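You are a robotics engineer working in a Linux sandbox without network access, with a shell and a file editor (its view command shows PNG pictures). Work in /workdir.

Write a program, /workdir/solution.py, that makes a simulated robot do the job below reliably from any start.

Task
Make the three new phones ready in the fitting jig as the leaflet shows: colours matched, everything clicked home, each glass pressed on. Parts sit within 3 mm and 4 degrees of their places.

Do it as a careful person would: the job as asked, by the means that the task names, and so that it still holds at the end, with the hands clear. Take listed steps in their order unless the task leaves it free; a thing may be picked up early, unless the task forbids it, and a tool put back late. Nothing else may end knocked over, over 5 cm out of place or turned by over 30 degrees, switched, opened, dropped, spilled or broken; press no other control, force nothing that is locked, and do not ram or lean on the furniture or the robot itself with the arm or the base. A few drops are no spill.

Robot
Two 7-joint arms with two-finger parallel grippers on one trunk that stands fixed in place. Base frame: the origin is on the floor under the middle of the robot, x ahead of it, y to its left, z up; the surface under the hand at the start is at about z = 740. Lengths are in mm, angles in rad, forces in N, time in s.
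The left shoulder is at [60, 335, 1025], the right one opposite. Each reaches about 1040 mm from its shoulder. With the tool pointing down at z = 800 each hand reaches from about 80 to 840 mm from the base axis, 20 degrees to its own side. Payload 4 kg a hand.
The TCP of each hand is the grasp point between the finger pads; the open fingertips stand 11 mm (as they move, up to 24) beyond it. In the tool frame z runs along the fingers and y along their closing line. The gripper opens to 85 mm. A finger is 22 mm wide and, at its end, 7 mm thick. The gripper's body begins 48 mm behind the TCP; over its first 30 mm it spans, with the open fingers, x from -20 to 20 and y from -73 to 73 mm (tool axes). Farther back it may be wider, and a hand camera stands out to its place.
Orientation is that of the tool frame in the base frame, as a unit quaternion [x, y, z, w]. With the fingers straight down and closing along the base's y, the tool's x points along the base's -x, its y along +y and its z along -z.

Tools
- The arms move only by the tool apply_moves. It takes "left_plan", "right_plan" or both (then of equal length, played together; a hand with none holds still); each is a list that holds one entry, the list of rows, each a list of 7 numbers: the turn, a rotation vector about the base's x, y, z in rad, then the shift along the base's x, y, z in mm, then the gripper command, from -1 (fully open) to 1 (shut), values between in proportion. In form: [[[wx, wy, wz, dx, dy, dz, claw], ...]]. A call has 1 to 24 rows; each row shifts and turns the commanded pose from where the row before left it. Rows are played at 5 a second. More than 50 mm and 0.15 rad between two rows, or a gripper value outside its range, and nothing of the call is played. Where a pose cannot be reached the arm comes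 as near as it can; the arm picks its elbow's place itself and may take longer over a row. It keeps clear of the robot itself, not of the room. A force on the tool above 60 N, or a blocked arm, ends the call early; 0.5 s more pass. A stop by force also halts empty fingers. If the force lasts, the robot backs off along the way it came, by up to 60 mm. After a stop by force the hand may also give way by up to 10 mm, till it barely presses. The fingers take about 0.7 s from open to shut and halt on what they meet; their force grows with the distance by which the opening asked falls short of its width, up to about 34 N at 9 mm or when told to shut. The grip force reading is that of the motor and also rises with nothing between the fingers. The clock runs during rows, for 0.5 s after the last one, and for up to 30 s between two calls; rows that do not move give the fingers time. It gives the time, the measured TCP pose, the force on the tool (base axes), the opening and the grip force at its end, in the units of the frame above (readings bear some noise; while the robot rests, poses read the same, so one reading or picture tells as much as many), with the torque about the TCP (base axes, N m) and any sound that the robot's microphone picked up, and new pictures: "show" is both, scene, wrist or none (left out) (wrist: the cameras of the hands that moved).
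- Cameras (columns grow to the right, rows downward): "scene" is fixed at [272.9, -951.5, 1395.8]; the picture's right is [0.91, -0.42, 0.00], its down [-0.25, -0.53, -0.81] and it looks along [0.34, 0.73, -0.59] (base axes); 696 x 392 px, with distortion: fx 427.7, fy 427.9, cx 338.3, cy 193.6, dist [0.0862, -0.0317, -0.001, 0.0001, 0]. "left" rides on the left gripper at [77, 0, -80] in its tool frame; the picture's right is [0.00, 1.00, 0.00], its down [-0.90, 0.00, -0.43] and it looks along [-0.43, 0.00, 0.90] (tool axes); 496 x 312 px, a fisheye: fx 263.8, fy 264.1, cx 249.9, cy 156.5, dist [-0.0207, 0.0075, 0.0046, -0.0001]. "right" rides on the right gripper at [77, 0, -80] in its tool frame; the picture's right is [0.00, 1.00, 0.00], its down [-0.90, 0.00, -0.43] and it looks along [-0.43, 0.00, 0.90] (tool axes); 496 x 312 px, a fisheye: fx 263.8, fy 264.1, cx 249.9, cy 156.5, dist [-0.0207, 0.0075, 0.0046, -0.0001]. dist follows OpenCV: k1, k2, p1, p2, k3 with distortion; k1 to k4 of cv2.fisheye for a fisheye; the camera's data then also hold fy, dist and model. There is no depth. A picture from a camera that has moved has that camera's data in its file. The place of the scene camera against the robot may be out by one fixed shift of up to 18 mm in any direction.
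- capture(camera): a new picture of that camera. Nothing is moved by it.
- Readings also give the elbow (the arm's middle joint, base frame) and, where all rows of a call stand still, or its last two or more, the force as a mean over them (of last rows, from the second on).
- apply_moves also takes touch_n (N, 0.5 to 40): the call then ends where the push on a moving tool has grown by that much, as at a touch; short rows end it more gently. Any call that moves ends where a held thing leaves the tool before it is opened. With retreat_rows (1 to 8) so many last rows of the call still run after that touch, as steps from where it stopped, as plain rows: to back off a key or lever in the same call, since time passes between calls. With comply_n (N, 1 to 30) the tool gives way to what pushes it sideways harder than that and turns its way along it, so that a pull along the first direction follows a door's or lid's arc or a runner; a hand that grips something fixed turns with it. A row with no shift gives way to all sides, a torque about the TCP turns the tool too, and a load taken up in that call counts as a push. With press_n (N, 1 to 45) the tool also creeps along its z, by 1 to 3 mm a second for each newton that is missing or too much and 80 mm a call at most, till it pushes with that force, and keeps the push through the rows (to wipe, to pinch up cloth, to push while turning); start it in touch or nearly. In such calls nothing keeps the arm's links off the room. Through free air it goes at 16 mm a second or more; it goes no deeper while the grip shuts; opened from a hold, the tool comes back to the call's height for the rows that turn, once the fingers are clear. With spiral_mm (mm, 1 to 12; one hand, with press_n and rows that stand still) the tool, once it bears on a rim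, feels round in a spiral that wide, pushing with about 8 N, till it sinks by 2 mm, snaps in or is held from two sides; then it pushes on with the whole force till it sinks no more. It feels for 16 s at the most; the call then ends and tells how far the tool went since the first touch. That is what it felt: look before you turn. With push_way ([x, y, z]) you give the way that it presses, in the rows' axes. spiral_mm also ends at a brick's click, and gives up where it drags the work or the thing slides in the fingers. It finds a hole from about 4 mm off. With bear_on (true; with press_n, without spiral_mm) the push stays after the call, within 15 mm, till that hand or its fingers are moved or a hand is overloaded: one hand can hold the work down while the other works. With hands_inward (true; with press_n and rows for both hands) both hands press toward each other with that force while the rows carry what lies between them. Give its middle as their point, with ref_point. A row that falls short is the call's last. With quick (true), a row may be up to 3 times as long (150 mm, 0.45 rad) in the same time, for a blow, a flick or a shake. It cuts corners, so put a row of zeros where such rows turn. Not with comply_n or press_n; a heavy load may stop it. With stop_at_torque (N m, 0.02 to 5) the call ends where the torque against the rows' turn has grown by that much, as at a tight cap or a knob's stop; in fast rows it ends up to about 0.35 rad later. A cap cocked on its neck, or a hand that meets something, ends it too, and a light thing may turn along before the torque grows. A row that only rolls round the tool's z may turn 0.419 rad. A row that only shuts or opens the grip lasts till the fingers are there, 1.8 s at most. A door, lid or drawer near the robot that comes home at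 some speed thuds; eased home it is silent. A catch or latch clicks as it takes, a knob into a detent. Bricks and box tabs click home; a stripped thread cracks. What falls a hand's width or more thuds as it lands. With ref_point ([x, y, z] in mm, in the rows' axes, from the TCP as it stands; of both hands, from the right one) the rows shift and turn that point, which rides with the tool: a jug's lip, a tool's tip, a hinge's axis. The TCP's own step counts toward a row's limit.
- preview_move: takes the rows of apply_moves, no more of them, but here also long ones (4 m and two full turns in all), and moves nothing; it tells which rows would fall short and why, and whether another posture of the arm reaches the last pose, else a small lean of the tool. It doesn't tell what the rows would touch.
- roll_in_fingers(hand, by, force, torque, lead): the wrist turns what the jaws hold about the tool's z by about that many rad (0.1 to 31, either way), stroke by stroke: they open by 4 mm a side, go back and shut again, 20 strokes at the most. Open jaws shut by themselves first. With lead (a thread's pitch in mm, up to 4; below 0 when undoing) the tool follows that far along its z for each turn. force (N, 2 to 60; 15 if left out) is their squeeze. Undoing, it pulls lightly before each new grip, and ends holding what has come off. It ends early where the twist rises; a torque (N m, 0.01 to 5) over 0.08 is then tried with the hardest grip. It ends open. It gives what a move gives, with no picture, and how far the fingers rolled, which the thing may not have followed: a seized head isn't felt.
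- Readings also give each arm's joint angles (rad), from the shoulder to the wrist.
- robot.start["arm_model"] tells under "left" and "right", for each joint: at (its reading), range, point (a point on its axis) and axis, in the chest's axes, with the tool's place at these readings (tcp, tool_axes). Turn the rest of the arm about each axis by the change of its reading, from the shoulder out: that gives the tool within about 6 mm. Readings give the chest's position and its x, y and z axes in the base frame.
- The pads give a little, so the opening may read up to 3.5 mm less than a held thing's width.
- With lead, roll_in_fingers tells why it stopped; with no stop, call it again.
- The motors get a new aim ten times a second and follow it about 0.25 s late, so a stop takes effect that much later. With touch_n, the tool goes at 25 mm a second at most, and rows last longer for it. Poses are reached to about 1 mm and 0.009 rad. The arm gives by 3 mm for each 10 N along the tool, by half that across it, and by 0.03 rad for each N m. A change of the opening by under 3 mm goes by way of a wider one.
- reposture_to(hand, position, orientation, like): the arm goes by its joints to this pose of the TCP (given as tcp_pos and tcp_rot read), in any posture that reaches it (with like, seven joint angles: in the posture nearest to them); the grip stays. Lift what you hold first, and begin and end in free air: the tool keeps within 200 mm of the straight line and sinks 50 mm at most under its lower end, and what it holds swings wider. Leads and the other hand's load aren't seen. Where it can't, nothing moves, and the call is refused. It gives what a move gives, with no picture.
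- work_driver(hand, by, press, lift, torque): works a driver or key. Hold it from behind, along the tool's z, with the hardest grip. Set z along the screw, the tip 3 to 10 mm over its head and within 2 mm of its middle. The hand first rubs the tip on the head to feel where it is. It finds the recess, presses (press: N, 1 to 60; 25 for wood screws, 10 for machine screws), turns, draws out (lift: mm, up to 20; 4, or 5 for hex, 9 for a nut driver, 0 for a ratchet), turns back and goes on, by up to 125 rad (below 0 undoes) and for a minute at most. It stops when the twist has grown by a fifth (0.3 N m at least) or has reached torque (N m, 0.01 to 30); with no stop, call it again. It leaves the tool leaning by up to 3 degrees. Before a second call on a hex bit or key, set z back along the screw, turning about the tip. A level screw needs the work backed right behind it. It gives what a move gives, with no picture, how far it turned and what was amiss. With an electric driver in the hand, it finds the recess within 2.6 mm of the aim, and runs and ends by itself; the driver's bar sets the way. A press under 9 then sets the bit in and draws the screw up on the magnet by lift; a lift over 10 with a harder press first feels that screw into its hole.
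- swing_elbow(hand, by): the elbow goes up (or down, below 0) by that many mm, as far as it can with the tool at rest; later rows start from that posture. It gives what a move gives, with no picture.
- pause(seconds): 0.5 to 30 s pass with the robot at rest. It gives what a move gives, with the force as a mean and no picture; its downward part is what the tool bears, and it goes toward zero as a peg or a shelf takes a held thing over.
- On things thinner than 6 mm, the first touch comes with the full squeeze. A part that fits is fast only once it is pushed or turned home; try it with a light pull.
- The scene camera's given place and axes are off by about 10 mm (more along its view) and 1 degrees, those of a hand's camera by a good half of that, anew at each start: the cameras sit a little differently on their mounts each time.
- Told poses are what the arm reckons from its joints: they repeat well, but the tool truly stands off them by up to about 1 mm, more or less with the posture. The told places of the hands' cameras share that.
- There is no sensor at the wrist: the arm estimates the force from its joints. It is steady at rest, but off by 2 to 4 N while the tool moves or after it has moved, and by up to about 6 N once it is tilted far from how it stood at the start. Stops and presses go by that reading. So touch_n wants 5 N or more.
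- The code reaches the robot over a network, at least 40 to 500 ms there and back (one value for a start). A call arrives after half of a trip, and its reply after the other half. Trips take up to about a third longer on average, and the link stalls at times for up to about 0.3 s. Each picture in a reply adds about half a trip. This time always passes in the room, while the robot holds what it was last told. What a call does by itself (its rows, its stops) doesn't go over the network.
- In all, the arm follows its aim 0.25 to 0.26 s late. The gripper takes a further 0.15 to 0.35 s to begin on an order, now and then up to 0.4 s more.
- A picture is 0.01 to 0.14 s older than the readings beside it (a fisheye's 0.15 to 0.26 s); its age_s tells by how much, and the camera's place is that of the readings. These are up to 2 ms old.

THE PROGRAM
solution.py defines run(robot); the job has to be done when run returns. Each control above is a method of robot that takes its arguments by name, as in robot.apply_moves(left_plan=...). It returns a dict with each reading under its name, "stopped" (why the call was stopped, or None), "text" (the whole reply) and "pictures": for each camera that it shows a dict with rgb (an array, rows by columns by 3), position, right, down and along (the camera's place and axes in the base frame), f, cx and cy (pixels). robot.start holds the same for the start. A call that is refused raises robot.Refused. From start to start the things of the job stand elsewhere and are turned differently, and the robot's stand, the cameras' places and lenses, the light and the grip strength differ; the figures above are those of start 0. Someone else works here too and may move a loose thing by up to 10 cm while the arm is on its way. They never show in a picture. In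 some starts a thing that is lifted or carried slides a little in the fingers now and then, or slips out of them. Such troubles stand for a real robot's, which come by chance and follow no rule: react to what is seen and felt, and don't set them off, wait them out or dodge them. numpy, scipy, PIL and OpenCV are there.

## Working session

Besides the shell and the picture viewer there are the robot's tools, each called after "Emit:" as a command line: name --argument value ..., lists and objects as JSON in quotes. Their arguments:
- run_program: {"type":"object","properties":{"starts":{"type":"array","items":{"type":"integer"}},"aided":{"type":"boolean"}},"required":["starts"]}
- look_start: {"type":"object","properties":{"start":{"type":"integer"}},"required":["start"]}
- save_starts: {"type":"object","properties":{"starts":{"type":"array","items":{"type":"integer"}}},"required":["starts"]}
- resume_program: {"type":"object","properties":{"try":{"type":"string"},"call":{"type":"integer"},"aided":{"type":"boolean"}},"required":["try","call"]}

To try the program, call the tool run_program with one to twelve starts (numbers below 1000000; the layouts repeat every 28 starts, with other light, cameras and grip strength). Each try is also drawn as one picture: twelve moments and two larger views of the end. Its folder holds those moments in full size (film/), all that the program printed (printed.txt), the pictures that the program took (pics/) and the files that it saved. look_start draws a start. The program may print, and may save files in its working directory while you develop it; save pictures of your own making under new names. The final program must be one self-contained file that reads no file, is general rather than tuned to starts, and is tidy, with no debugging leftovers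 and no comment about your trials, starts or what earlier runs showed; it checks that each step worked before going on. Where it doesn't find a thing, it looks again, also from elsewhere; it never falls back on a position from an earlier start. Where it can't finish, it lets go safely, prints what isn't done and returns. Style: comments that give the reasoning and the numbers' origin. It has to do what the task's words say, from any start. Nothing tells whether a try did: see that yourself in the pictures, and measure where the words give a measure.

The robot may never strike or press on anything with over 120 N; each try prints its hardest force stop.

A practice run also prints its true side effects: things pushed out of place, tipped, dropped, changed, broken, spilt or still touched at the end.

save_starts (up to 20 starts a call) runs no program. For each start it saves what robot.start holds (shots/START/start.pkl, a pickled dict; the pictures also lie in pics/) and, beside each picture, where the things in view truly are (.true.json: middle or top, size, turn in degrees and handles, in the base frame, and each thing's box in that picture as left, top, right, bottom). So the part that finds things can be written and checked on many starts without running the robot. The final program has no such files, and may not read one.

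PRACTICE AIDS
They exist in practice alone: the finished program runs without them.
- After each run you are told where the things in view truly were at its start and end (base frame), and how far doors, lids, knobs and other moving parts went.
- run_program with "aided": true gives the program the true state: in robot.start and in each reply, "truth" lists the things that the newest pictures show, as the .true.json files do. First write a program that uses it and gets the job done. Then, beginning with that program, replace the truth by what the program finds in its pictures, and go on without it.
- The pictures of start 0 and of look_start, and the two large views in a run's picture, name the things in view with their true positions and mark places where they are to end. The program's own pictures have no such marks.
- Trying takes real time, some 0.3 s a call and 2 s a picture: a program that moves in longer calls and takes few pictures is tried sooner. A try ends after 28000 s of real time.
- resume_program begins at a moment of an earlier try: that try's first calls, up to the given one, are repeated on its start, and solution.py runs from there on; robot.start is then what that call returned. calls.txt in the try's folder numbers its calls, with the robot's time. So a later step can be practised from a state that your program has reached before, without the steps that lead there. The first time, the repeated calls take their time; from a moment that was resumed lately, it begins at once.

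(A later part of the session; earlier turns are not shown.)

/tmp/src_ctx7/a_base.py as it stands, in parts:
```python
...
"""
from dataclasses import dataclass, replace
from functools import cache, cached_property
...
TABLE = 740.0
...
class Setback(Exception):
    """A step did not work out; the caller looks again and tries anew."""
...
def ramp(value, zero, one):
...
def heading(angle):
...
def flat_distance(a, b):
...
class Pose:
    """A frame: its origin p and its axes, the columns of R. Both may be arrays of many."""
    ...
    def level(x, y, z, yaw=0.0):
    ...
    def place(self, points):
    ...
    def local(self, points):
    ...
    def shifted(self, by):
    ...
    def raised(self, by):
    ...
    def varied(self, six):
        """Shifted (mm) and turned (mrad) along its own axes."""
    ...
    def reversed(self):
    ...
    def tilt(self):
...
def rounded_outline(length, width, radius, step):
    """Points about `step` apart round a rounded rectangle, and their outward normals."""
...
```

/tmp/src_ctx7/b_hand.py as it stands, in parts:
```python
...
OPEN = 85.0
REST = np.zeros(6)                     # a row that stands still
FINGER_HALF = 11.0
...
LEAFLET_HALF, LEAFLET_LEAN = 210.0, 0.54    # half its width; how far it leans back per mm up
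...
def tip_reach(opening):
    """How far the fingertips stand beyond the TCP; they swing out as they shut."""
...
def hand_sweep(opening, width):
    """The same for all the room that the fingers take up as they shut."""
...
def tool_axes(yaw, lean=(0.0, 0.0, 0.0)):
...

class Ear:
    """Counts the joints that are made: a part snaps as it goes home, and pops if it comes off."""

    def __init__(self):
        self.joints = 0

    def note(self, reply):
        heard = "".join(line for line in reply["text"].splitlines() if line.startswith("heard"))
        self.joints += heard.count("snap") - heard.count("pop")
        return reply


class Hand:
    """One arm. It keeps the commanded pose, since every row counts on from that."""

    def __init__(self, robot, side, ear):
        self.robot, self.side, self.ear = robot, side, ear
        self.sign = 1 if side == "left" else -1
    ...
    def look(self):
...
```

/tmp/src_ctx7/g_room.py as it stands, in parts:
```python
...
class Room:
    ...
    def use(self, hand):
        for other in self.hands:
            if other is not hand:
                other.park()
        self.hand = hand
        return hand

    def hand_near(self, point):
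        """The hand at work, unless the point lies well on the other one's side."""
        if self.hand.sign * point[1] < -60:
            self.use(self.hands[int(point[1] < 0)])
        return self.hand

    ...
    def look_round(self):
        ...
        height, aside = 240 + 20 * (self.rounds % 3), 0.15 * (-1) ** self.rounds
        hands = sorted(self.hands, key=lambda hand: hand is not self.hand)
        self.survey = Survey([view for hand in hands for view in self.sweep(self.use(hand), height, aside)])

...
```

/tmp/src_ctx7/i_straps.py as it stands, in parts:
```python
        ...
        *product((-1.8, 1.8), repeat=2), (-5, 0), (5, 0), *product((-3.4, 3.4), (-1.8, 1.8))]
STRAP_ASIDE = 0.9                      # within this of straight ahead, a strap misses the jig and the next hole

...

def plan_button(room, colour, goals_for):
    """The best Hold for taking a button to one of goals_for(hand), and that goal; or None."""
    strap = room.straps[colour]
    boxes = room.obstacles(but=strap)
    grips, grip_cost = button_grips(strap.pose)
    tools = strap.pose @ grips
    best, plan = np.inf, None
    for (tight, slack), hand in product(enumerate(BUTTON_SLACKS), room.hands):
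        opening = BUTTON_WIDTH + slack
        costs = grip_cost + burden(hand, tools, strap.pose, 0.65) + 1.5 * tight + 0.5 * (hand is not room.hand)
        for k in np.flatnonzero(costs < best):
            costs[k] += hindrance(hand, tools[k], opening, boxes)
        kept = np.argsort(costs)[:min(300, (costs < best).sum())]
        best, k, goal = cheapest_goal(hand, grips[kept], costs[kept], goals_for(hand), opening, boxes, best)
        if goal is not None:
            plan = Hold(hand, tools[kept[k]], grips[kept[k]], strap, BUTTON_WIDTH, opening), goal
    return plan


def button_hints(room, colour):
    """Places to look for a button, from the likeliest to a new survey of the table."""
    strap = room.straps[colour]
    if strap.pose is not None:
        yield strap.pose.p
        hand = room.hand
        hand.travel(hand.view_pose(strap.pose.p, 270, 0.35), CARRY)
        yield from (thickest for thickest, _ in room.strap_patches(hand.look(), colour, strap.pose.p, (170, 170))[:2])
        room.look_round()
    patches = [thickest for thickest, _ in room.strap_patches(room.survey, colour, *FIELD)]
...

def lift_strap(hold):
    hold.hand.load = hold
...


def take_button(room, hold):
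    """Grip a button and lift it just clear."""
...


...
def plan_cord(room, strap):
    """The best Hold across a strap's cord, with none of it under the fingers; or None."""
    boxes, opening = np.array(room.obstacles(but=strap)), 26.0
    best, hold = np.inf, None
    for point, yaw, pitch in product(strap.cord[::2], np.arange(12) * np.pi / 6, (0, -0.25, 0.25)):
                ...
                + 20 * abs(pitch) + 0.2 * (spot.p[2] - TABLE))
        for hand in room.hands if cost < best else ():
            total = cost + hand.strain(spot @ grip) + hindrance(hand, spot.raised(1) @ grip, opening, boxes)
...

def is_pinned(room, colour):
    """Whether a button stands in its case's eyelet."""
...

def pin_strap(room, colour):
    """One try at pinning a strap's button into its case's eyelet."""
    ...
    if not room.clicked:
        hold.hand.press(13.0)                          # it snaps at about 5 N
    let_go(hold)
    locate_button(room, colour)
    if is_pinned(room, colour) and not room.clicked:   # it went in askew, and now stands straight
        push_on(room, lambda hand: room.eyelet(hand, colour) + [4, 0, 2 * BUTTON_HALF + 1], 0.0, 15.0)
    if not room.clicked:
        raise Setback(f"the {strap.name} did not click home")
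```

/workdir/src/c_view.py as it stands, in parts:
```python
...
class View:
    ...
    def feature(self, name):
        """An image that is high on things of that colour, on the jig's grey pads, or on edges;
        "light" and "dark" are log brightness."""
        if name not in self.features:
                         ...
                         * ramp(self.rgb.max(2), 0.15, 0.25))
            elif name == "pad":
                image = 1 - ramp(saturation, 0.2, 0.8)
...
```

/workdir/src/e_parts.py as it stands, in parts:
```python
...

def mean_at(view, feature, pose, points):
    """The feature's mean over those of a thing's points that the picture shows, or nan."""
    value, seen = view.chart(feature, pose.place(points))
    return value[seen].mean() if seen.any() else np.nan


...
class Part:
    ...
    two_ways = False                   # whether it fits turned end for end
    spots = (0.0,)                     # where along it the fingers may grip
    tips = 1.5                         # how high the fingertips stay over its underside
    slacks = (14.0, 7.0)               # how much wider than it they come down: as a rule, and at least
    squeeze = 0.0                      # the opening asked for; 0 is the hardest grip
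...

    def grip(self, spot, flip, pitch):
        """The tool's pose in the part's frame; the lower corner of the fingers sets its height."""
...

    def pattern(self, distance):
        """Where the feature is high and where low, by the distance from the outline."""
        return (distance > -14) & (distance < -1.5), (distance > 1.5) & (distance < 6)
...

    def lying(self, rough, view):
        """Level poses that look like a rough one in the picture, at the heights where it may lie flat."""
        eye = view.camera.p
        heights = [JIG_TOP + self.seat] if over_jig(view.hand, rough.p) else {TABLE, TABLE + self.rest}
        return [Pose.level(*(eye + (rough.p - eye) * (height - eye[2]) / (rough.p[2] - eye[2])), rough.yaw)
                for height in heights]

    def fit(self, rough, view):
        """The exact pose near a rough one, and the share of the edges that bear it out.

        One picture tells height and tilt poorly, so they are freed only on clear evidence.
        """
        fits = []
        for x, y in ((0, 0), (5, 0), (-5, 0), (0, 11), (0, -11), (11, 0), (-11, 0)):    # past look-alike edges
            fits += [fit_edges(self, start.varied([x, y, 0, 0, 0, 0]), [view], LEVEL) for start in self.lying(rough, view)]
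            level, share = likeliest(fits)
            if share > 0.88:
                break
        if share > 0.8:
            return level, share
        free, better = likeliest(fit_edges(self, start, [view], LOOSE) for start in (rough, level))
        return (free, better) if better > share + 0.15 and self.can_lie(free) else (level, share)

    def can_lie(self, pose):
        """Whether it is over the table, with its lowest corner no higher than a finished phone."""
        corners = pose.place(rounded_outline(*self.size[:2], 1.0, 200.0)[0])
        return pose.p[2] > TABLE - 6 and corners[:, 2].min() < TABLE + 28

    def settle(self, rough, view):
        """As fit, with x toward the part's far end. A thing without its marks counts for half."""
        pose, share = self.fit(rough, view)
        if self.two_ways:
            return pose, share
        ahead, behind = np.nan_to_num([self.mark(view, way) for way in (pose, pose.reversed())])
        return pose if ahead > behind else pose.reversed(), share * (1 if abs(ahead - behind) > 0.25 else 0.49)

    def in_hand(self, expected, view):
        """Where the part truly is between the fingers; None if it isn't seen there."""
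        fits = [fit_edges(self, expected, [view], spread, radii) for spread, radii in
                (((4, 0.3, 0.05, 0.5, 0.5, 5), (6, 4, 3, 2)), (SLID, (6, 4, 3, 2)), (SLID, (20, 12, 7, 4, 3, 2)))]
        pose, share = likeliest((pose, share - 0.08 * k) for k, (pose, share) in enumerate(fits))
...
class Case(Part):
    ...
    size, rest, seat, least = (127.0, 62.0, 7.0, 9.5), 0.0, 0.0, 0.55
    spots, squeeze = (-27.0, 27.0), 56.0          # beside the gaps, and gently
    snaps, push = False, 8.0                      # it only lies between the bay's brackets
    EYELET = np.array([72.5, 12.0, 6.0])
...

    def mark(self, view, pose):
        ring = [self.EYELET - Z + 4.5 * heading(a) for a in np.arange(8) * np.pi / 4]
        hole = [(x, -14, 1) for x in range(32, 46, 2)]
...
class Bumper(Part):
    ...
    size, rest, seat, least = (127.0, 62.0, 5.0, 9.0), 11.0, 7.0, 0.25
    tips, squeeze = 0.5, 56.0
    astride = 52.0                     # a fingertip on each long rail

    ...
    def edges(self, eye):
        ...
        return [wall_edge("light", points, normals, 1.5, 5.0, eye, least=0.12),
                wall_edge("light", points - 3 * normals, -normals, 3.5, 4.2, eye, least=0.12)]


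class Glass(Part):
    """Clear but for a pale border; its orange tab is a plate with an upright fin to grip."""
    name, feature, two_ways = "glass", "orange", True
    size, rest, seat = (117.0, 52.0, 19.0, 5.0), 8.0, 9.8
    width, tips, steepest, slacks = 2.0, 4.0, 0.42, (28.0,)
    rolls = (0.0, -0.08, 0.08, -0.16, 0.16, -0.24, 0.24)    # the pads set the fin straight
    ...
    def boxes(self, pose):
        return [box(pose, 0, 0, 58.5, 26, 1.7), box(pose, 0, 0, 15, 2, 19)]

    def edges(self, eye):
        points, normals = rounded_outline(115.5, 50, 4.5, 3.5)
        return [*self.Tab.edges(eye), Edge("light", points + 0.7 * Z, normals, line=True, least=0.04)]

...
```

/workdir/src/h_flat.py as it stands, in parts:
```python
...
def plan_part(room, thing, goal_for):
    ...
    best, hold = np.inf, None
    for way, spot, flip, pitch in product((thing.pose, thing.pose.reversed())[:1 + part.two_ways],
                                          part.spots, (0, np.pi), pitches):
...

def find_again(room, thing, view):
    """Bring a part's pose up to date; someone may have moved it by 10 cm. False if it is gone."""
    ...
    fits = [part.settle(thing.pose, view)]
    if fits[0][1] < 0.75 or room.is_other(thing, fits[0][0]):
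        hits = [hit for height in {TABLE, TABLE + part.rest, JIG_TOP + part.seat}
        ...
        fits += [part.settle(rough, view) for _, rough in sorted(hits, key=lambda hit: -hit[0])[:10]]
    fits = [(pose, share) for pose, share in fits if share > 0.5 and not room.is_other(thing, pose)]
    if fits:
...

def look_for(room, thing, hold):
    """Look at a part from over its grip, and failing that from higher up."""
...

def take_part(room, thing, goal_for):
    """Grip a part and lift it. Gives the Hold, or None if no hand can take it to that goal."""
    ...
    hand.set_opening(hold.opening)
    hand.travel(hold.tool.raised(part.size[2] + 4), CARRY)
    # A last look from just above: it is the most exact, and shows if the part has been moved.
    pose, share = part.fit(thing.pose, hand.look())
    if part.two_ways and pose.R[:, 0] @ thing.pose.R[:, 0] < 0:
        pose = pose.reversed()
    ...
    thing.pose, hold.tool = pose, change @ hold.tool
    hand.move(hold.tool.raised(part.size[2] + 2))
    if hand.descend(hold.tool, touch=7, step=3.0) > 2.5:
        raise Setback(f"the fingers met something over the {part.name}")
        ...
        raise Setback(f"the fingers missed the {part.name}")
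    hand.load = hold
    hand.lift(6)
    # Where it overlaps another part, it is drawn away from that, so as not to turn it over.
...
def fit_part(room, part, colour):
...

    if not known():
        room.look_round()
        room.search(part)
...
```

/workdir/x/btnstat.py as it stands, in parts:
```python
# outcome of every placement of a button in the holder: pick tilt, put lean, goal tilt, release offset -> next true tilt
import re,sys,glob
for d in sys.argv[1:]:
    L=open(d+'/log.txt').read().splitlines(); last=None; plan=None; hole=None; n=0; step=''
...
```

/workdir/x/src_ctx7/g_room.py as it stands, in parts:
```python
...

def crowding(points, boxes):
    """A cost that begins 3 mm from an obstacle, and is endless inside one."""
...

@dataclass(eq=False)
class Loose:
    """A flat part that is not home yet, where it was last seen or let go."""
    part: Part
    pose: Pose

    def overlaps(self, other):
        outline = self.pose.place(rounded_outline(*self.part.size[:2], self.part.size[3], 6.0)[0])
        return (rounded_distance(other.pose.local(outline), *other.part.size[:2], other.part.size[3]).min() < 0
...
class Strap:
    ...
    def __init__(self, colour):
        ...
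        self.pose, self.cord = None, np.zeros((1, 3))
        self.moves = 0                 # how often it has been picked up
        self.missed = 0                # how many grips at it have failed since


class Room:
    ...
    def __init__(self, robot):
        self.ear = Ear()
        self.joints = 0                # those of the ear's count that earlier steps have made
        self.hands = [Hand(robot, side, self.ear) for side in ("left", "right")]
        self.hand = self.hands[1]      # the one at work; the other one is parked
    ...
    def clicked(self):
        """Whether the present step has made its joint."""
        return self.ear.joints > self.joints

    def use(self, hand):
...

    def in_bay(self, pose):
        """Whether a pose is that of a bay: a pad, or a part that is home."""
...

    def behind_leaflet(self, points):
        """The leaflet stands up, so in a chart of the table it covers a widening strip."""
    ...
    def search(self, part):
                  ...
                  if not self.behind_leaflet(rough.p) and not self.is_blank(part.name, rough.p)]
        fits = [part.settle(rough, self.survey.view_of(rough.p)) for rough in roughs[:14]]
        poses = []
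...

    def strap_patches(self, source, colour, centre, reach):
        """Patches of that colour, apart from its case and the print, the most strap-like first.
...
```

View /workdir/v/m.png

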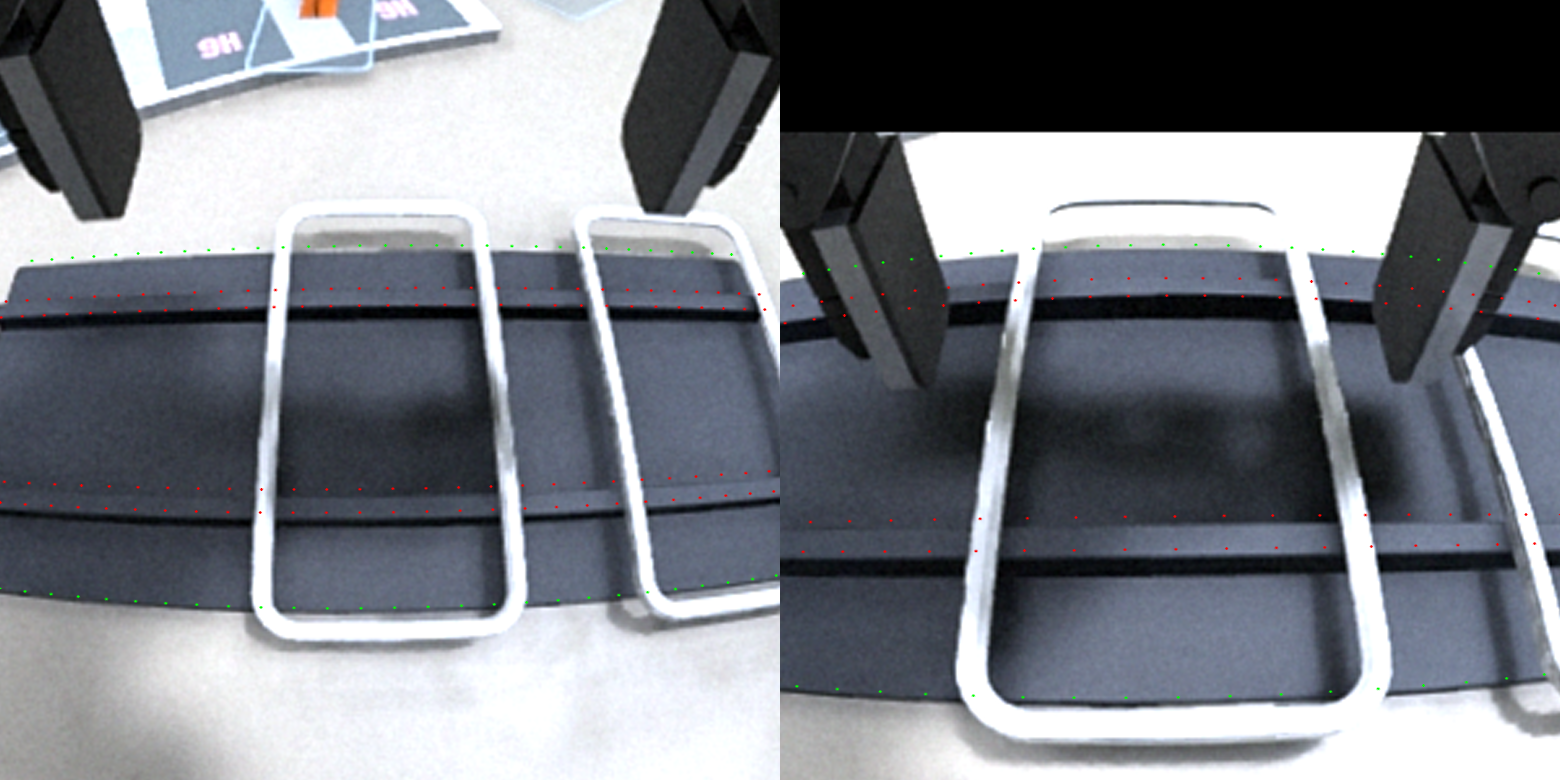

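```bash
cd /workdir && cat > t20.py <<'E'
exec(open('x/load.py').read())
ring=rounded_outline(124,59,7.5,6.0)[0]+5*Z
for d in sorted(glob.glob('runs/021_*'))[int(sys.argv[1])::2]:
    H,V=load(d); out={'P':[],'B':[],'F':[],'R':[]}
    for v in V:
        if v.by[1] not in('look_for','sweep','click_part'): continue
        for t in v.truth:
            if t['name'] not in('compact phone','front bumper') or t['tilt']>1: continue
            P=Pose.level(*t['centre'][:2],t['foot_top_z'][0],np.radians(t['yaw']+90))
            if v.chart('light',P.place(ring))[1].mean()<0.75: continue
            covered=any(u['name']=='front bumper' and flat_distance(u['centre'],P.p)<5 for u in v.truth)
            def stats(P):
                val,seen=v.chart('light',P.place(ring)); sat=sample(v.chroma[0],v.project(P.place(ring)))
                return (np.exp(np.median(val[seen])),np.median(sat[seen]))
            def inner(P):
                val,seen=v.chart('light',P.place(level_grid([0,0,8],50,20,5.0))); return np.exp(np.percentile(val[seen],[30,50]))
            if t['name']=='compact phone' and not covered:
                out['P'].append(inner(P))
                if over_jig(v.hand,P.p):
                    q,s=Bumper().fit(P,v); out['F'].append((s,*stats(q)))
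            elif t['name']=='front bumper' and not over_jig(v.hand,P.p):
                q,s=Bumper().fit(P,v); out['B'].append((s,*stats(q))); out['R'].append(inner(q))
    np.set_printoptions(precision=2)
    print(d[-7:],*(f"{k}{len(a)} {np.min(a,0)}..{np.max(a,0)}" for k,a in out.items() if a),flush=True)
E
(python3 t20.py 0 > /tmp/a.txt 2>&1 &); python3 t20.py 1; sleep 10; cat /tmp/a.txt
```

```text
start59 P20 [0.07 0.08]..[0.23 0.24] B15 [0.74 1.04 0.09]..[0.98 1.36 0.11] F6 [0.51 0.46 0.34]..[0.68 0.59 0.86] R15 [0.26 0.3 ]..[0.51 0.55]
start61 P22 [0.07 0.08]..[0.25 0.27] B14 [0.77 1.21 0.06]..[1.01 1.6  0.09] F6 [0.46 0.49 0.3 ]..[0.66 0.67 0.74] R14 [0.29 0.37]..[0.47 0.5 ]
start64 P21 [0.07 0.08]..[0.22 0.24] B14 [0.76 1.12 0.08]..[0.93 1.53 0.11] F5 [0.49 0.47 0.3 ]..[0.64 0.66 0.79] R14 [0.29 0.4 ]..[0.47 0.5 ]
start68 P25 [0.07 0.08]..[0.25 0.28] B13 [0.79 1.06 0.08]..[0.97 1.53 0.1 ] F6 [0.45 0.53 0.28]..[0.63 0.7  0.79] R13 [0.31 0.33]..[0.53 0.57]
start73 P49 [0.06 0.07]..[0.31 0.35] B39 [0.72 1.06 0.07]..[1.   1.63 0.11] F28 [0.48 0.52 0.15]..[0.77 0.94 0.69] R39 [0.25 0.31]..[0.54 0.59]
start75 P42 [0.08 0.1 ]..[0.26 0.27] B40 [0.81 1.18 0.06]..[0.98 1.56 0.09] F25 [0.45 0.43 0.15]..[0.79 0.96 0.9 ] R40 [0.35 0.45]..[0.57 0.59]
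start57 P23 [0.07 0.08]..[0.26 0.29] B14 [0.76 1.1  0.07]..[0.95 1.47 0.09] F6 [0.45 0.47 0.29]..[0.75 0.71 0.78] R14 [0.3  0.37]..[0.5  0.53]
start60 P21 [0.07 0.08]..[0.25 0.28] B11 [0.79 1.15 0.07]..[0.99 1.47 0.1 ] F7 [0.52 0.5  0.28]..[0.68 0.62 0.9 ] R11 [0.29 0.39]..[0.5  0.53]
start62 P23 [0.07 0.09]..[0.26 0.29] B15 [0.75 0.96 0.06]..[0.94 1.4  0.09] F7 [0.57 0.41 0.29]..[0.71 0.59 0.71] R15 [0.3  0.36]..[0.5  0.54]
start66 P19 [0.09 0.11]..[0.26 0.27] B11 [0.78 1.33 0.08]..[0.97 1.67 0.1 ] F4 [0.5  0.53 0.33]..[0.67 0.65 0.75] R11 [0.35 0.47]..[0.59 0.64]
start72 P29 [0.08 0.09]..[0.26 0.3 ] B13 [0.82 1.19 0.07]..[0.99 1.42 0.1 ] F12 [0.51 0.41 0.29]..[0.73 0.72 0.79] R13 [0.26 0.39]..[0.48 0.52]
start74 P18 [0.07 0.08]..[0.23 0.26] B14 [0.77 1.08 0.06]..[0.96 1.58 0.1 ] F4 [0.47 0.48 0.34]..[0.59 0.65 0.8 ] R14 [0.32 0.43]..[0.51 0.54]
```

```bash
cd /workdir && cat > x/sub.py <<'E'
def sub(p,a,b):
    p='/workdir/'+p; s=open(p).read(); assert s.count(a)==1,(p,a,s.count(a)); open(p,'w').write(s.replace(a,b))
def between(p,a,b,new):
    p='/workdir/'+p; s=open(p).read(); assert s.count(a)==1,(p,a,s.count(a)); i=s.index(a); j=s.index(b,i) if b else len(s); open(p,'w').write(s[:i]+new+s[j:])
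E
python3 - <<'E'
exec(open('x/sub.py').read())
P='src/e_parts.py'
sub(P,'''def mean_at(view, feature, pose, points):
    """The feature's mean over those of a thing's points that the picture shows, or nan."""
    value, seen = view.chart(feature, pose.place(points))
    return value[seen].mean() if seen.any() else np.nan
''','''def mean_at(view, feature, pose, points, mean=np.mean):
    """The feature's mean over those of a thing's points that the picture shows, or nan."""
    value, seen = view.chart(feature, pose.place(points))
    return mean(value[seen]) if seen.any() else np.nan


def at_height(pose, height, eye):
    """The pose, moved along the line of sight to that height."""
    return Pose(eye + (pose.p - eye) * (height - eye[2]) / (pose.p[2] - eye[2]), pose.R)
''')
sub(P,'''    spots = (0.0,)                     # where along it the fingers may grip
    tips = 1.5                         # how high the fingertips stay over its underside
''','''    bites = ((0.0, 1.5, 0.0),)         # grips: where along it, the tips' height over its underside, cost
''')
between(P,'    def grip(self, spot, flip, pitch):','    def pattern(self, distance):\n        """Where','''    def grip(self, spot, height, flip, pitch):
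        """The tool's pose in the part's frame; the lower corner of the fingers is at that height."""
        axes = tool_axes(flip, -pitch * Y)
        tips = np.array([spot, 0, height + FINGER_HALF * abs(np.sin(pitch))])
        return Pose(tips - tip_reach(self.width) * axes[:, 2], axes)

    def boxes(self, pose):
        return [box(pose, 0, 0, self.size[0] / 2, self.size[1] / 2, self.size[2])]

    def stand(self, pose):
        """Its share of the stand under it, half a pitch (85) to each side: a plate with two rails."""
        return [box(pose, 0, 0, 55, 42, -7), box(pose, -30, 0, 3, 42, 0), box(pose, 30, 0, 3, 42, 0)]

''')
between(P,'    def lying(self, rough, view):','    def can_lie(self','''    def lying(self, rough, view):
        """Level poses that look like a rough one in the picture, at the heights where it may lie flat."""
        heights = [JIG_TOP + self.seat] if over_jig(view.hand, rough.p) else {TABLE, TABLE + self.rest}
        return [at_height(Pose.level(*rough.p, rough.yaw), height, view.camera.p) for height in heights]

    def slide(self, starts, view):
        """The best fit near one of these poses that keeps its height and its tilt."""
        fits = []
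        for x, y in ((0, 0), (5, 0), (-5, 0), (0, 11), (0, -11), (11, 0), (-11, 0)):    # past look-alike edges
            fits += [fit_edges(self, start.varied([x, y, 0, 0, 0, 0]), [view], LEVEL) for start in starts]
            if likeliest(fits)[1] > 0.88:
                break
        return likeliest(fits)

    def fit(self, rough, view):
        """The exact pose near a rough one, and the share of the edges that bear it out.

        One picture tells height and tilt poorly, so they are freed only on clear evidence.
        """
        level, share = self.slide(self.lying(rough, view), view)
        if share > 0.8:
            return level, share
        free, better = likeliest(fit_edges(self, start, [view], LOOSE) for start in (rough, level))
        return (free, better) if better > share + 0.15 and self.can_lie(free) else (level, share)

    def triangulate(self, pose, views):
        """The same from two pictures, which tell the height to about 2 mm."""
        free, share = likeliest(fit_edges(self, at_height(pose, pose.p[2] + rise, views[0].camera.p), views, LOOSE)
                                for rise in (0, -7, 7, -14, 14))
        level = min(self.lying(free, views[0]), key=lambda start: abs(start.p[2] - free.p[2]))
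        level, its_share = fit_edges(self, level, views, LEVEL)
        flat = abs(level.p[2] - free.p[2]) < 2.5 and (free.tilt < 0.05 or its_share > share - 0.15)
        if flat or free.p[2] < TABLE + 3 or its_share > share or not self.can_lie(free):
            return level, its_share
        return free, share

    def refit(self, pose, view):
        """Bring up to date a pose whose height and tilt are known."""
        return self.slide([pose], view)

''')
between(P,'    def settle(self, rough, view):','    def in_hand(','''    def likeness(self, view, pose):
        """How well the thing's shade suits such a part, from 0 to 1; other things have its outline too."""
        return 1.0

    def settle(self, rough, view, unmarked=0.49):
        """As fit, with x toward the part's far end. A thing counts for less without its marks."""
        pose, share = self.fit(rough, view)
        share *= max(np.nan_to_num(self.likeness(view, pose)), 0.3)
        if self.two_ways:
            return pose, share
        ahead, behind = np.nan_to_num([self.mark(view, way) for way in (pose, pose.reversed())])
        return pose if ahead > behind else pose.reversed(), share * (1 if abs(ahead - behind) > 0.25 else unmarked)

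''')
sub(P,'''    spots, squeeze = (-27.0, 27.0), 56.0          # beside the gaps, and gently
''','''    bites, squeeze = ((-27.0, 1.5, 0.0), (27.0, 1.5, 0.0)), 56.0    # beside the gaps, and gently
''')
sub(P,'''    def mark(self, view, pose):
        bar =''','''    def likeness(self, view, pose):
        # Its face has up to 0.3 of the table's brightness, the stand inside a bumper about 0.5.
        face = level_grid([0, 0, self.size[2]], 50, 20, 5.0)
        return ramp(np.exp(mean_at(view, "light", pose, face, np.median)), 0.5, 0.3)

    def mark(self, view, pose):
        bar =''')
sub(P,'''    tips, squeeze = 0.5, 56.0
''','''    # It is so low that the fingers reach under it where they can; the case's gaps leave room for that.
    bites, squeeze = ((0.0, -2.0, 0.0), (0.0, 0.5, 1.0), (-18.0, 0.5, 2.5), (18.0, 0.5, 2.5)), 56.0
''')
sub(P,'''3.5, 4.2, eye, least=0.12)]
''','''3.5, 4.2, eye, least=0.12)]

    def likeness(self, view, pose):
        # It is brighter than the table and has no colour, unlike the rim of a case with a phone in it.
        rim = rounded_outline(124, 59, 7.5, 6.0)[0] + self.size[2] * Z
        light, saturation = (mean_at(view, name, pose, rim, np.median) for name in ("light", "saturation"))
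        return ramp(np.exp(light), 0.55, 0.9) * ramp(saturation, 0.3, 0.15)
''')
sub(P,"    width, tips, steepest, slacks = 2.0, 4.0, 0.42, (28.0,)","    width, bites, steepest, slacks = 2.0, ((0.0, 4.0, 0.0),), 0.42, (28.0,)")
sub(P,'''box(pose, 0, 0, 15, 2, 19)]
''','''box(pose, 0, 0, 15, 2, 19)]

    def stand(self, pose):
        return [box(pose, 0, 0, 64, 40, 0)]
''')
s=open(P).read().rstrip('\n')+'''

    refit = fit                        # the tab, standing up, shows its height in one picture
'''
open(P,'w').write(s)
sub('src/c_view.py','''            elif name == "pad":''','''            elif name == "saturation":
                image = saturation
            elif name == "pad":''')
sub('src/c_view.py','''        """An image that is high on things of that colour, on the jig's grey pads, or on edges;
        "light" and "dark" are log brightness."""''','''        """An image that is high on things of that colour or of any, on the jig's grey pads, or on
        edges; "light" and "dark" are log brightness."""''')

# ---- ear
between('src/b_hand.py','class Ear:','class Hand:','''class Ear:
    """Notes the joints that are made: a part snaps as it goes home, and pops if it comes off."""

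    def __init__(self):
        self.sounds = []

    def note(self, reply):
        heard = "".join(line for line in reply["text"].splitlines() if line.startswith("heard"))
        self.sounds += re.findall("snap|pop", heard)
        return reply

    @property
    def joints(self):
        return self.sounds.count("snap") - self.sounds.count("pop")


''')
sub('src/a_base.py','from dataclasses import','import re\nfrom dataclasses import')

# ---- room
P='src/g_room.py'
between(P,'def crowding(points, boxes):','@dataclass(eq=False)','''def crowding(points, boxes, inside=np.inf):
    """A cost that begins 3 mm from an obstacle, and jumps by `inside` within one."""
    room = gaps(points, boxes)
    return float((np.maximum(1 - room / 3, 0) ** 2).sum()) + (inside if room.min() < 0 else 0)


def same_place(pose, share, other):
    """Whether a fit is that of the thing at another pose. Shifted along it, most edges still match."""
    x, y, _ = abs(other.local(pose.p))
    return abs(np.sin(pose.yaw - other.yaw)) < 0.15 and y < 8 and x < (8 if share > 0.8 else 70)


''')
sub(P,'''    part: Part
    pose: Pose

    def overlaps''','''    part: Part
    pose: Pose
    missed: int = 0                    # how many grips at it have failed

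    def overlaps''')
sub(P,'''        self.moves = 0                 # how often it has been picked up
        self.missed = 0                # how many grips at it have failed since
''','''        self.missed = 0                # how many grips at it have failed in a row
''')
sub(P,'''        self.joints = 0                # those of the ear's count that earlier steps have made
''','''        self.earlier = 0               # how many of the ear's sounds came before the present step
''')
sub(P,'''        return self.ear.joints > self.joints
''','''        return self.ear.sounds[self.earlier:][-1:] == ["snap"]

    def begin_step(self):
        self.earlier = len(self.ear.sounds)
''')
between(P,'    def in_bay(self, pose):','    def behind_leaflet','''    def in_bay(self, pose, share):
        """Whether a fit is that of a bay: a pad, or a part that is home."""
        return any(same_place(pose, share, self.hand.jig @ Pose.level(0, y, 0)) for y in BAYS)

    def is_other(self, thing, pose, share):
        """Whether a fit is that of another loose part, or of one of the same kind that is home."""
        others = [other.pose for other in self.loose if other is not thing]
        others += [self.bay(self.hand, colour, part) for colour, parts in self.seated.items()
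                   for part in parts if part.name == thing.part.name]
        return any(same_place(pose, share, other) for other in others)

''')
between(P,'        fits = [part.settle(rough, self.survey.view_of','    def strap_patches','''        # From so high up the marks may not show. Most parts lie level, while false fits tend to lean.
        fits = [part.settle(rough, self.survey.view_of(rough.p), unmarked=0.75) for rough in roughs[:14]]
        things = []
        for pose, share in sorted(fits, key=lambda fit: -fit[1] * (1 if fit[0].tilt < 0.02 else 0.7)):
            thing = Loose(part, pose)
            if (len(things) < count and share > 0.3 and not self.in_bay(pose, share) and not self.is_other(thing, pose, share)
                    and all(flat_distance(pose.p, other.pose.p) > 20 for other in things)):
                things.append(thing)
                self.loose.append(thing)
                if part.rest and abs(pose.p[2] - TABLE - part.rest) < 3 and pose.tilt < 0.05 and not self.rounds:
                    self.stands += part.stand(pose)

''')

# ---- flat
P='src/h_flat.py'
between(P,'    for way, spot, flip, pitch in product(','def find_again','''    for way, (spot, height, bite_cost), flip, pitch in product((thing.pose, thing.pose.reversed())[:1 + part.two_ways],
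                                                               part.bites, (0, np.pi), pitches):
        grip = part.grip(spot, height, flip, pitch)
        for hand, roll, (tight, slack) in product(room.hands, part.rolls, enumerate(part.slacks)):
            tool = way.varied([0, 0, 0.5 * part.size[1] * abs(roll), 1000 * roll, 0, 0]) @ grip
            cost = (bite_cost + (pitch / 0.15) ** 2 + 30 * abs(roll) + 0.1 * flip + 1.5 * tight
                    + 0.5 * (hand is not room.hand) + hand.strain(tool) + hand.strain(goal_for(hand) @ grip))
            if cost < best and hand.leaflet_gap(tool, OPEN) > 5:
                cost += crowding(tool.place(hand_sweep(part.width + slack, part.width)), boxes, inside=6)
                if cost < best:
                    best, hold = cost, Hold(hand, tool, grip, thing, part.width, part.width + slack)
    return hold


''')
sub(P,"room.is_other(thing, fits[0][0])","room.is_other(thing, *fits[0])")
sub(P,"not room.is_other(thing, pose)]","not room.is_other(thing, pose, share)]")
between(P,'def look_for(room','def take_part','''def look_aside(thing, first):
    """Take a second picture 60 mm to the side of the first, for a part's height and tilt."""
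    hand = first.hand
    side = np.sign((hand.shoulder - thing.pose.p) @ heading(hand.yaw + np.pi / 2))
    hand.travel(hand.view_pose(thing.pose.p, 170, 0.25, 0.35 * side, hand.yaw), CARRY)
    pose, share = thing.part.triangulate(thing.pose, [first, hand.look()])
    if share > 0.5:
        thing.pose = pose


def look_for(room, thing, hold):
    """Look at a part from over its grip, and failing that from higher up."""
    hand = room.use(hold.hand) if hold else room.hand_near(thing.pose.p)
    hand.set_opening(OPEN)
    poses = [hand.view_pose(thing.pose.p, height, back) for height, back in ((190, 0.3), (280, 0.4))]
    for pose in [hand.drawn_in(hold.tool.raised(70)), *poses] if hold else poses:
        hand.travel(pose, CARRY)
        view = hand.look()
        if find_again(room, thing, view):
            if not isinstance(thing.part, Glass):
                look_aside(thing, view)
            return
    room.loose.remove(thing)
    room.blanks.append((thing.part.name, thing.pose.p))
    raise Setback(f"the {thing.part.name} is not where it was")


''')
sub(P,"    pose, share = part.fit(thing.pose, hand.look())\n    if part.two_ways","    pose, share = part.refit(thing.pose, hand.look())\n    if part.two_ways")
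sub(P,'''    hand.move(hold.tool.raised(part.size[2] + 2))
''','''    thing.missed += 1
    hand.move(hold.tool.raised(part.size[2] + 4))
''')
sub(P,"    hand.travel(hold.tool.raised(part.size[2] + 4), CARRY)","    hand.travel(hold.tool.raised(part.size[2] + 6), CARRY)")
sub(P,'''    hand.load = hold
    hand.lift(6)''','''    hand.load, thing.missed = hold, 0
    hand.lift(6)''')
between(P,'    if not known():\n        room.look_round()',None,'''    if all(thing.missed >= 2 for thing in known()):
        room.look_round()
        room.search(part)
    if not known():
        raise Setback(f"no {part.name} is to be seen")
    goal = room.bay(room.hand, colour, part)
    # First one that lies in the bay's way; of two that overlap, the one that lies askew is on top.
    seat_part(room, max(known(), key=lambda thing: (
        thing.overlaps(Loose(part, goal)), -thing.missed,
        any(thing.overlaps(other) for other in known() if other is not thing) * abs(np.sin(thing.pose.yaw - goal.yaw)),
        -flat_distance(thing.pose.p, goal.p))), colour)
''')
E
sed -n 1,40p x/trace.py >/dev/null; grep -n "moves\|joints" src/*.py
```

```text
src/b_hand.py:53:    """Notes the joints that are made: a part snaps as it goes home, and pops if it comes off."""
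src/b_hand.py:64:    def joints(self):
src/b_hand.py:125:        # Near zero bend the wrist's joints line up and would have to spin round.
src/b_hand.py:164:    # -- moves
src/b_hand.py:171:            self.reading = self.ear.note(self.robot.apply_moves(**{f"{self.side}_plan": [plan]}, **options))
src/f_buttons.py:119:    moves = np.array(list(product((0, -1, 1), repeat=5)), float)
src/f_buttons.py:122:        centres = centre + step * moves[:, :3]
src/f_buttons.py:123:        axes = unit(axis + 0.13 * step * moves[:, 3:] @ np.array([first, np.cross(axis, first)]))
src/i_straps.py:166:    hold.thing.missed, hold.thing.moves = 0, hold.thing.moves + 1
src/i_straps.py:313:        free, hopeful = hole_is_free(room, colour), strap.moves < 5
src/j_job.py:53:        if room.ear.joints < room.joints:
src/j_job.py:55:    if room.ear.joints < room.joints:
src/j_job.py:68:            room.joints = room.ear.joints
src/j_job.py:74:        room.joints = room.ear.joints
```

```bash
cd /workdir && grep -n "heard" runs/021_*/log.txt | grep -v "heard: snap'" | cut -c1-200; grep -n "pop" -B8 -A4 runs/021_start62/log.txt | cut -c1-190 | head -60
```

```text
runs/021_start57/log.txt:174:      >> r t 1044.8 [439.7  22.1 796.6] ['heard: pop']
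runs/021_start57/log.txt:177:      >> r t 1048.0 [437.   27.1 797.3] ['heard: pop']
runs/021_start57/log.txt:178:      >> r t 1051.6 [440.6  20.7 840.8] ['heard: pop']
runs/021_start57/log.txt:181:      >> r t 1123.7 [487.  -73.9 883. ] ['heard: pop, pop', 'stops so far: 1, the hardest at 71 N', 'stopped in row 13 (right hand): the force on the tool passed its limit
runs/021_start62/log.txt:177:      >> r t 953.8 [ 724.1 -168.5  817. ] ['heard: pop']
runs/021_start62/log.txt:193:      >> r t 1040.6 [ 648.8 -103.   810.2] ['heard: pop']
runs/021_start62/log.txt:225:      >> r t 1219.2 [ 647.8 -103.1  792.2] ['heard: pop', 'TOUCH']
runs/021_start62/log.txt:238:      >> r t 1279.4 [ 646.5 -104.   804.8] ['heard: pop']
runs/021_start62/log.txt:251:      >> r t 1338.7 [ 647.6 -103.5  803.6] ['heard: pop']
runs/021_start75/log.txt:198:      >> r t 916.3 [ 757.4 -303.3  845.7] ['heard: thud, thud']
runs/021_start75/log.txt:232:      >> r t 1039.1 [ 799.  -527.6  846.1] ['heard: thud']
runs/021_start75/log.txt:234:      >> r t 1043.5 [ 803.2 -530.8  875.1] ['heard: thud']
169-   plan left pick 11 put 49 goal [645.2  -2.8 766.4] y-45.1 t3.4
170-   took w13.7
171-      >> l t 917.7 [638.6 -11.4 792. ] ['TOUCH']
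172-      >> l t 924.0 [639.5 -10.1 787.3] ['heard: snap', 'TOUCH']
173-   hole at [ 1.1  2.  -0.9]
174-   release [646.3  -0.7 765.5] y-45.1 t3.4 F [0.8, 1.5, 1.2] w13.7 joints 8
175-   p118 button score 0.56 near [646.3  -0.7] [644.8  -2.9 766. ] y-30.0 t2.4| true-est [ 0.2 -0.  -0. ] yaw -25 tilt 0
176-== pin green t=939.4 pic 121
177:      >> r t 953.8 [ 724.1 -168.5  817. ] ['heard: pop']
178-   p121 button score 0.59 near [ 696.3 -100.9] [694.3 -98.5 757.5] y-15.1 t4.0| true-est [-1.5 -0.6 -0.6] yaw -7 tilt 0
179-   plan right pick 4 put 7 goal [ 645.5 -103.2  766. ] y0.0 t0.0
180-   took w14.1
181-      >> r t 980.9 [ 648.4 -103.1  789.7] ['heard: snap', 'TOUCH']
--
185-   p125 button score 0.56 near [ 645.4 -103.2] [ 645.4 -102.9  766.4] y15.0 t4.5| true-est [-1.6 -0.2 -0.4] yaw 8 tilt 0
186-      press 15.0 {} moved [-0.1  0.  -0.1] F [0.3, 0.7, 6.5]
187-   pushed [ 649.5 -103.2  773. ] joints 8
188-Setback: the green strap's button did not click home.
189-== pin green t=1015.2 pic 128
190-   p128 button score 0.55 near [ 645.4 -102.9] [ 645.  -103.5  766.2] y15.1 t3.9| true-est [-1.2  0.6 -0.3] yaw 8 tilt 0
191-   plan right pick 5 put 7 goal [ 645.5 -103.2  766. ] y0.0 t0.0
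192-   took w13.7
193:      >> r t 1040.6 [ 648.8 -103.   810.2] ['heard: pop']
194-      >> r t 1044.5 [ 647.8 -103.2  799.5] ['TOUCH']
195-      >> r t 1050.5 [ 649.8 -103.   799.5] ['TOUCH']
196-      >> r t 1056.5 [ 645.9 -103.6  799.2] ['TOUCH']
197-      >> r t 1062.6 [ 648.8 -104.9  798.4] ['TOUCH']
--
217-   p139 button score 0.56 near [ 644.4 -102.1] [ 644.3 -102.   766.9] y-0.1 t5.3| true-est [-1.6 -0.  -0.9] yaw 12 tilt 0
218-      press 15.0 {} moved [ 0.   0.  -0.1] F [0.8, -0.7, 6.8]
219-   pushed [ 649.5 -103.2  773. ] joints 8
220-Setback: the green strap's button did not click home.
221-== pin green t=1188.3 pic 142
222-   p142 button score 0.57 near [ 644.3 -102. ] [ 644.  -101.6  766.6] y-0.0 t5.0| true-est [-1.3 -0.5 -0.6] yaw 12 tilt 0
223-   plan right pick 2 put 7 goal [ 645.5 -103.2  766. ] y0.0 t0.0
224-   took w13.7
225:      >> r t 1219.2 [ 647.8 -103.1  792.2] ['heard: pop', 'TOUCH']
226-   hole at [-0.3  0.3  2.2]
227-      >> r t 1220.8 [ 647.6 -103.2  791. ] ['heard: snap']
228-      press 13.0 {} moved [ 0.  -0.2 -1.2] F [-0.1, -0.1, 6.5]
229-   release [ 645.1 -103.1  767. ] y-0.1 t0.1 F [-0.1, -0.1, 6.5] w13.7 joints 8
230-   p146 button score 0.58 near [ 645.1 -103.1] [ 646.7 -103.   766.6] y-0.1 t6.6| true-est [-2.  -0.1 -0.6] yaw 12 tilt 0
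231-      >> r t 1246.7 [ 649.8 -102.8  797.5] ['TOUCH']
232-      press 15.0 {} moved [-0.1 -0.1  0. ] F [1.3, 0.9, 6.0]
233-   pushed [ 649.5 -103.2  773. ] joints 8
234-Setback: the green strap's button did not click home.
235-== pin green t=1253.7 pic 149
236-   p149 button score 0.58 near [ 646.7 -103. ] [ 645.9 -103.   766.8] y-0.1 t4.3| true-est [-1.1 -0.1 -0.8] yaw 12 tilt 0
237-   plan right pick 3 put 7 goal [ 645.5 -103.2  766. ] y0.0 t0.0
238:      >> r t 1279.4 [ 646.5 -104.   804.8] ['heard: pop']
239-   took w14.1
240-      >> r t 1286.7 [ 648.  -102.4  790.3] ['heard: snap', 'TOUCH']
241-   hole at [-0.1  0.6  0.3]
242-      press 13.0 {} moved [-0.3  0.   0. ] F [1.0, -1.4, 6.1]
243-   release [ 645.3 -102.6  766.2] y-0.5 t0.6 F [1.0, -1.4, 6.1] w13.7 joints 8
244-   p153 button score 0.51 near [ 645.3 -102.6] [ 645.3 -102.6  766.6] y15.0 t0.4| true-est [-0.3 -0.4 -0.6] yaw 12 tilt 0
245-      press 15.0 {} moved [-0.1  0.  -0.1] F [-0.7, 0.9, 6.8]
246-   pushed [ 649.5 -103.2  773. ] joints 8
247-Setback: the green strap's button did not click home.
248-== pin green t=1320.2 pic 156
```

```bash
cd /workdir && python3 - <<'E'
exec(open('x/sub.py').read())
P='src/g_room.py'
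between(P,'''    @property
    def clicked(self):''','    def begin_step','''    @property
    def heard(self):
        """The last sound of the present step, or None."""
        return self.ear.sounds[-1] if len(self.ear.sounds) > self.earlier else None

    @property
    def clicked(self):
        return self.heard == "snap"

''')
sub(P,'''    def hand_near(self, point):''','''    def other(self, hand):
        return self.hands[hand is self.hands[0]]

    def hand_near(self, point):''')
sub(P,'''        for other in self.hands:
            if other is not hand:
                other.park()
        self.hand = hand''','''        self.other(hand).park()
        self.hand = hand''')
sub(P,"            self.use(self.hands[int(point[1] < 0)])","            self.use(self.other(self.hand))")
sub(P,'''        hands = sorted(self.hands, key=lambda hand: hand is not self.hand)
''','''        hands = self.hand, self.other(self.hand)
''')

P='src/i_straps.py'
sub(P,'''STRAP_ASIDE = 0.9 ''','''BESIDE = 150.0                         # from hand to hand when both work; a gripper's body is 146 wide
STRAP_ASIDE = 0.9 ''')
sub(P,'''def plan_button(room, colour, goals_for):''','''def snag(room, strap):
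    """Where along the leaflet's foot a cord may run in under it, or None.

    A button 97 or more from the foot, as in the holder, is too far off for its cord to do that.
    """
    x, y, _ = room.hand.leaflet.local(strap.cord).T
    caught = (x > -15) & (abs(y) < LEAFLET_HALF)
    near = strap.pose is None or room.hand.leaflet.local(strap.pose.p)[0] > -97
    return float(np.median(y[caught])) if near and caught.any() else None


def takers(room, strap):
    """The hands that may take a strap. At a snag, the other one needs room on the leaflet beside it."""
    y = snag(room, strap)
    return [hand for hand in room.hands if y is None or BESIDE - hand.sign * y < LEAFLET_HALF - 15]


def plan_button(room, colour, goals_for):''')
sub(P,"product(enumerate(BUTTON_SLACKS), room.hands):","product(enumerate(BUTTON_SLACKS), takers(room, strap)):")
sub(P,"        for hand in room.hands if cost < best else ():","        for hand in hands if cost < best else ():")
sub(P,"    boxes, opening = np.array(room.obstacles(but=strap)), 26.0\n","    boxes, hands, opening = np.array(room.obstacles(but=strap)), takers(room, strap), 26.0\n")
between(P,'def lift_strap(hold):','def take_button','''def steady_leaflet(hand, y):
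    """Set the shut fingers on the leaflet's face, low down, and leave them bearing on it."""
    spot = hand.leaflet.place([30 * LEAFLET_LEAN - 7, y, 30])
    outward = heading(hand.bearing(spot))

    def tool(lean):
        axes = tool_axes(hand.bearing(spot) + np.pi, lean * np.cross(outward, Z))    # camera on the upper side
        return Pose(spot - tip_reach(0) * axes[:, 2], axes)

    goal = min(map(tool, (0.75, 0.65, 0.55, 0.85)), key=hand.strain)
    hand.set_opening(0.0)
    hand.travel(goal.shifted(20 * Z - 40 * goal.R[:, 2]), 900.0)
    hand.move(goal.raised(20), 15.0)
    hand.descend(goal.raised(-20), touch=5, step=2.0)
    # Nearly straight down, so that it stands the firmer without being pushed away.
    hand.play([REST] * 8, press_n=20.0, push_way=[0.2, 0.0, -0.98], bear_on=True)


def lift_strap(room, hold):
    """Lift a gripped strap just clear.

    A cord under the leaflet jams there and would drag it along. So the other hand steadies the
    leaflet while the cord is drawn out, which takes up to 8 N.
    """
    hand, y = hold.hand, snag(room, hold.thing)
    hand.load, hold.thing.missed = hold, 0
    hand.lift(14 if y is None else 8)
    if y is None:
        return
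    helper = room.other(hand)
    try:
        steady_leaflet(helper, y + BESIDE * helper.sign)
        hand.move(hand.aim.raised(22), 4.0)
        gap = -hand.leaflet.local(hand.aim.place(tip_reach(0) * Z))[0]
        hand.move(hand.aim.shifted(min(gap - 112, 0) * heading(hand.leaflet.yaw)), 3.0)
    finally:
        helper.lift(60)
        helper.park()


def release_button(room, hold):
    """Let go with the fingers as wide as there is room for; its springy cord, pressing on a
    pad, would lever the button out of its hole as they rise."""
    hand, boxes = hold.hand, room.obstacles(but=hold.thing)
    hold.opening = next((wide for wide in (56.0, 44.0) if hindrance(hand, hand.pose, wide, boxes) < np.inf), hold.opening)
    let_go(hold)


''')
s=open(P).read(); s=s.replace("    lift_strap(hold)","    lift_strap(room, hold)"); open(P,'w').write(s)
between(P,'''    strap = room.straps[colour]
    while True:''','def is_pinned','''    strap = room.straps[colour]
    for moves in range(5):
        locate_button(room, colour)
        if is_parked(room, colour):
            return True
        free, hopeful = hole_is_free(room, colour), moves < 4
        plan = plan_button(room, colour, lambda hand: in_holder(room, hand, colour)) if free and hopeful else None
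        if plan and strap.missed <= 2:
            take_button(room, plan[0])
            carry_button(*plan)
            find_hole(room, *plan, HOPS)
            release_button(room, plan[0])
            continue
        spot = spare_spot(room, strap)
        plan = plan_button(room, colour, lambda hand: on_table(spot))
        if plan is None or strap.missed > 2:
            pull_by_cord(room, strap)
        else:
            take_button(room, plan[0])
            lay_button_aside(room, *plan)
        if not free:
            return False
    return True


''')
sub(P,'''        hold.hand.press(13.0)                          # it snaps at about 5 N
    let_go(hold)''','''        hold.hand.press(13.0)                          # it snaps at about 5 N
    release_button(room, hold)''')
sub(P,'''        push_on(room, lambda hand: room.eyelet(hand, colour) + [4, 0, 2 * BUTTON_HALF + 1], 0.0, 15.0)
''','''        push_button(room, colour)
''')
sub(P,'''def pin_strap(room, colour):''','''def push_button(room, colour):
    push_on(room, lambda hand: room.eyelet(hand, colour) + [4, 0, 2 * BUTTON_HALF + 1], 0.0, 15.0)


def pin_strap(room, colour):''')
E
cat src/j_job.py | sed -n 48,90p
```

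```text
def mend_bumper(room, colour):
    """Press a bumper home again that was heard to come off."""
    for along in (0, -35, 35):
        if room.ear.joints < room.joints:
            push_part(room, Bumper(), colour, along)
    if room.ear.joints < room.joints:
        raise Setback("the bumper has come off")


def assemble(room, undone):
    """The leaflet's steps in their order, each for all three bays."""
    layers = [[Case(colour) for colour in COLOURS], [Phone()] * 3, [Bumper()] * 3, [Glass()] * 3]
    for part in layers[0] + [layer[0] for layer in layers[1:]]:
        room.search(part)
    room.note_straps()
    clear_straps(room)
    for level, layer in enumerate(layers):
        for colour, part in zip(COLOURS, layer):
            room.joints = room.ear.joints
            if len(room.seated[colour]) == level and persist(room, 8, fit_part, part, colour):
                undone.remove((colour, part.name))
                if isinstance(part, Glass) and not persist(room, 1, mend_bumper, colour):
                    undone.append((colour, "bumper"))
    for colour in COLOURS:
        room.joints = room.ear.joints
        if room.seated[colour] and persist(room, 6, pin_strap, colour):
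            undone.remove((colour, "strap"))


def run(robot):
    room = Room(robot)
    undone = [(colour, name) for colour in COLOURS for name in (f"{colour} case", "phone", "bumper", "glass", "strap")]
    if persist(room, 3, Room.learn):
        assemble(room, undone)
    persist(room, 3, Room.withdraw)
    for colour, name in undone:
        print(f"Not done: the {name} in the {colour} bay.")
    if not undone:
        print("All three phones are ready.")
```

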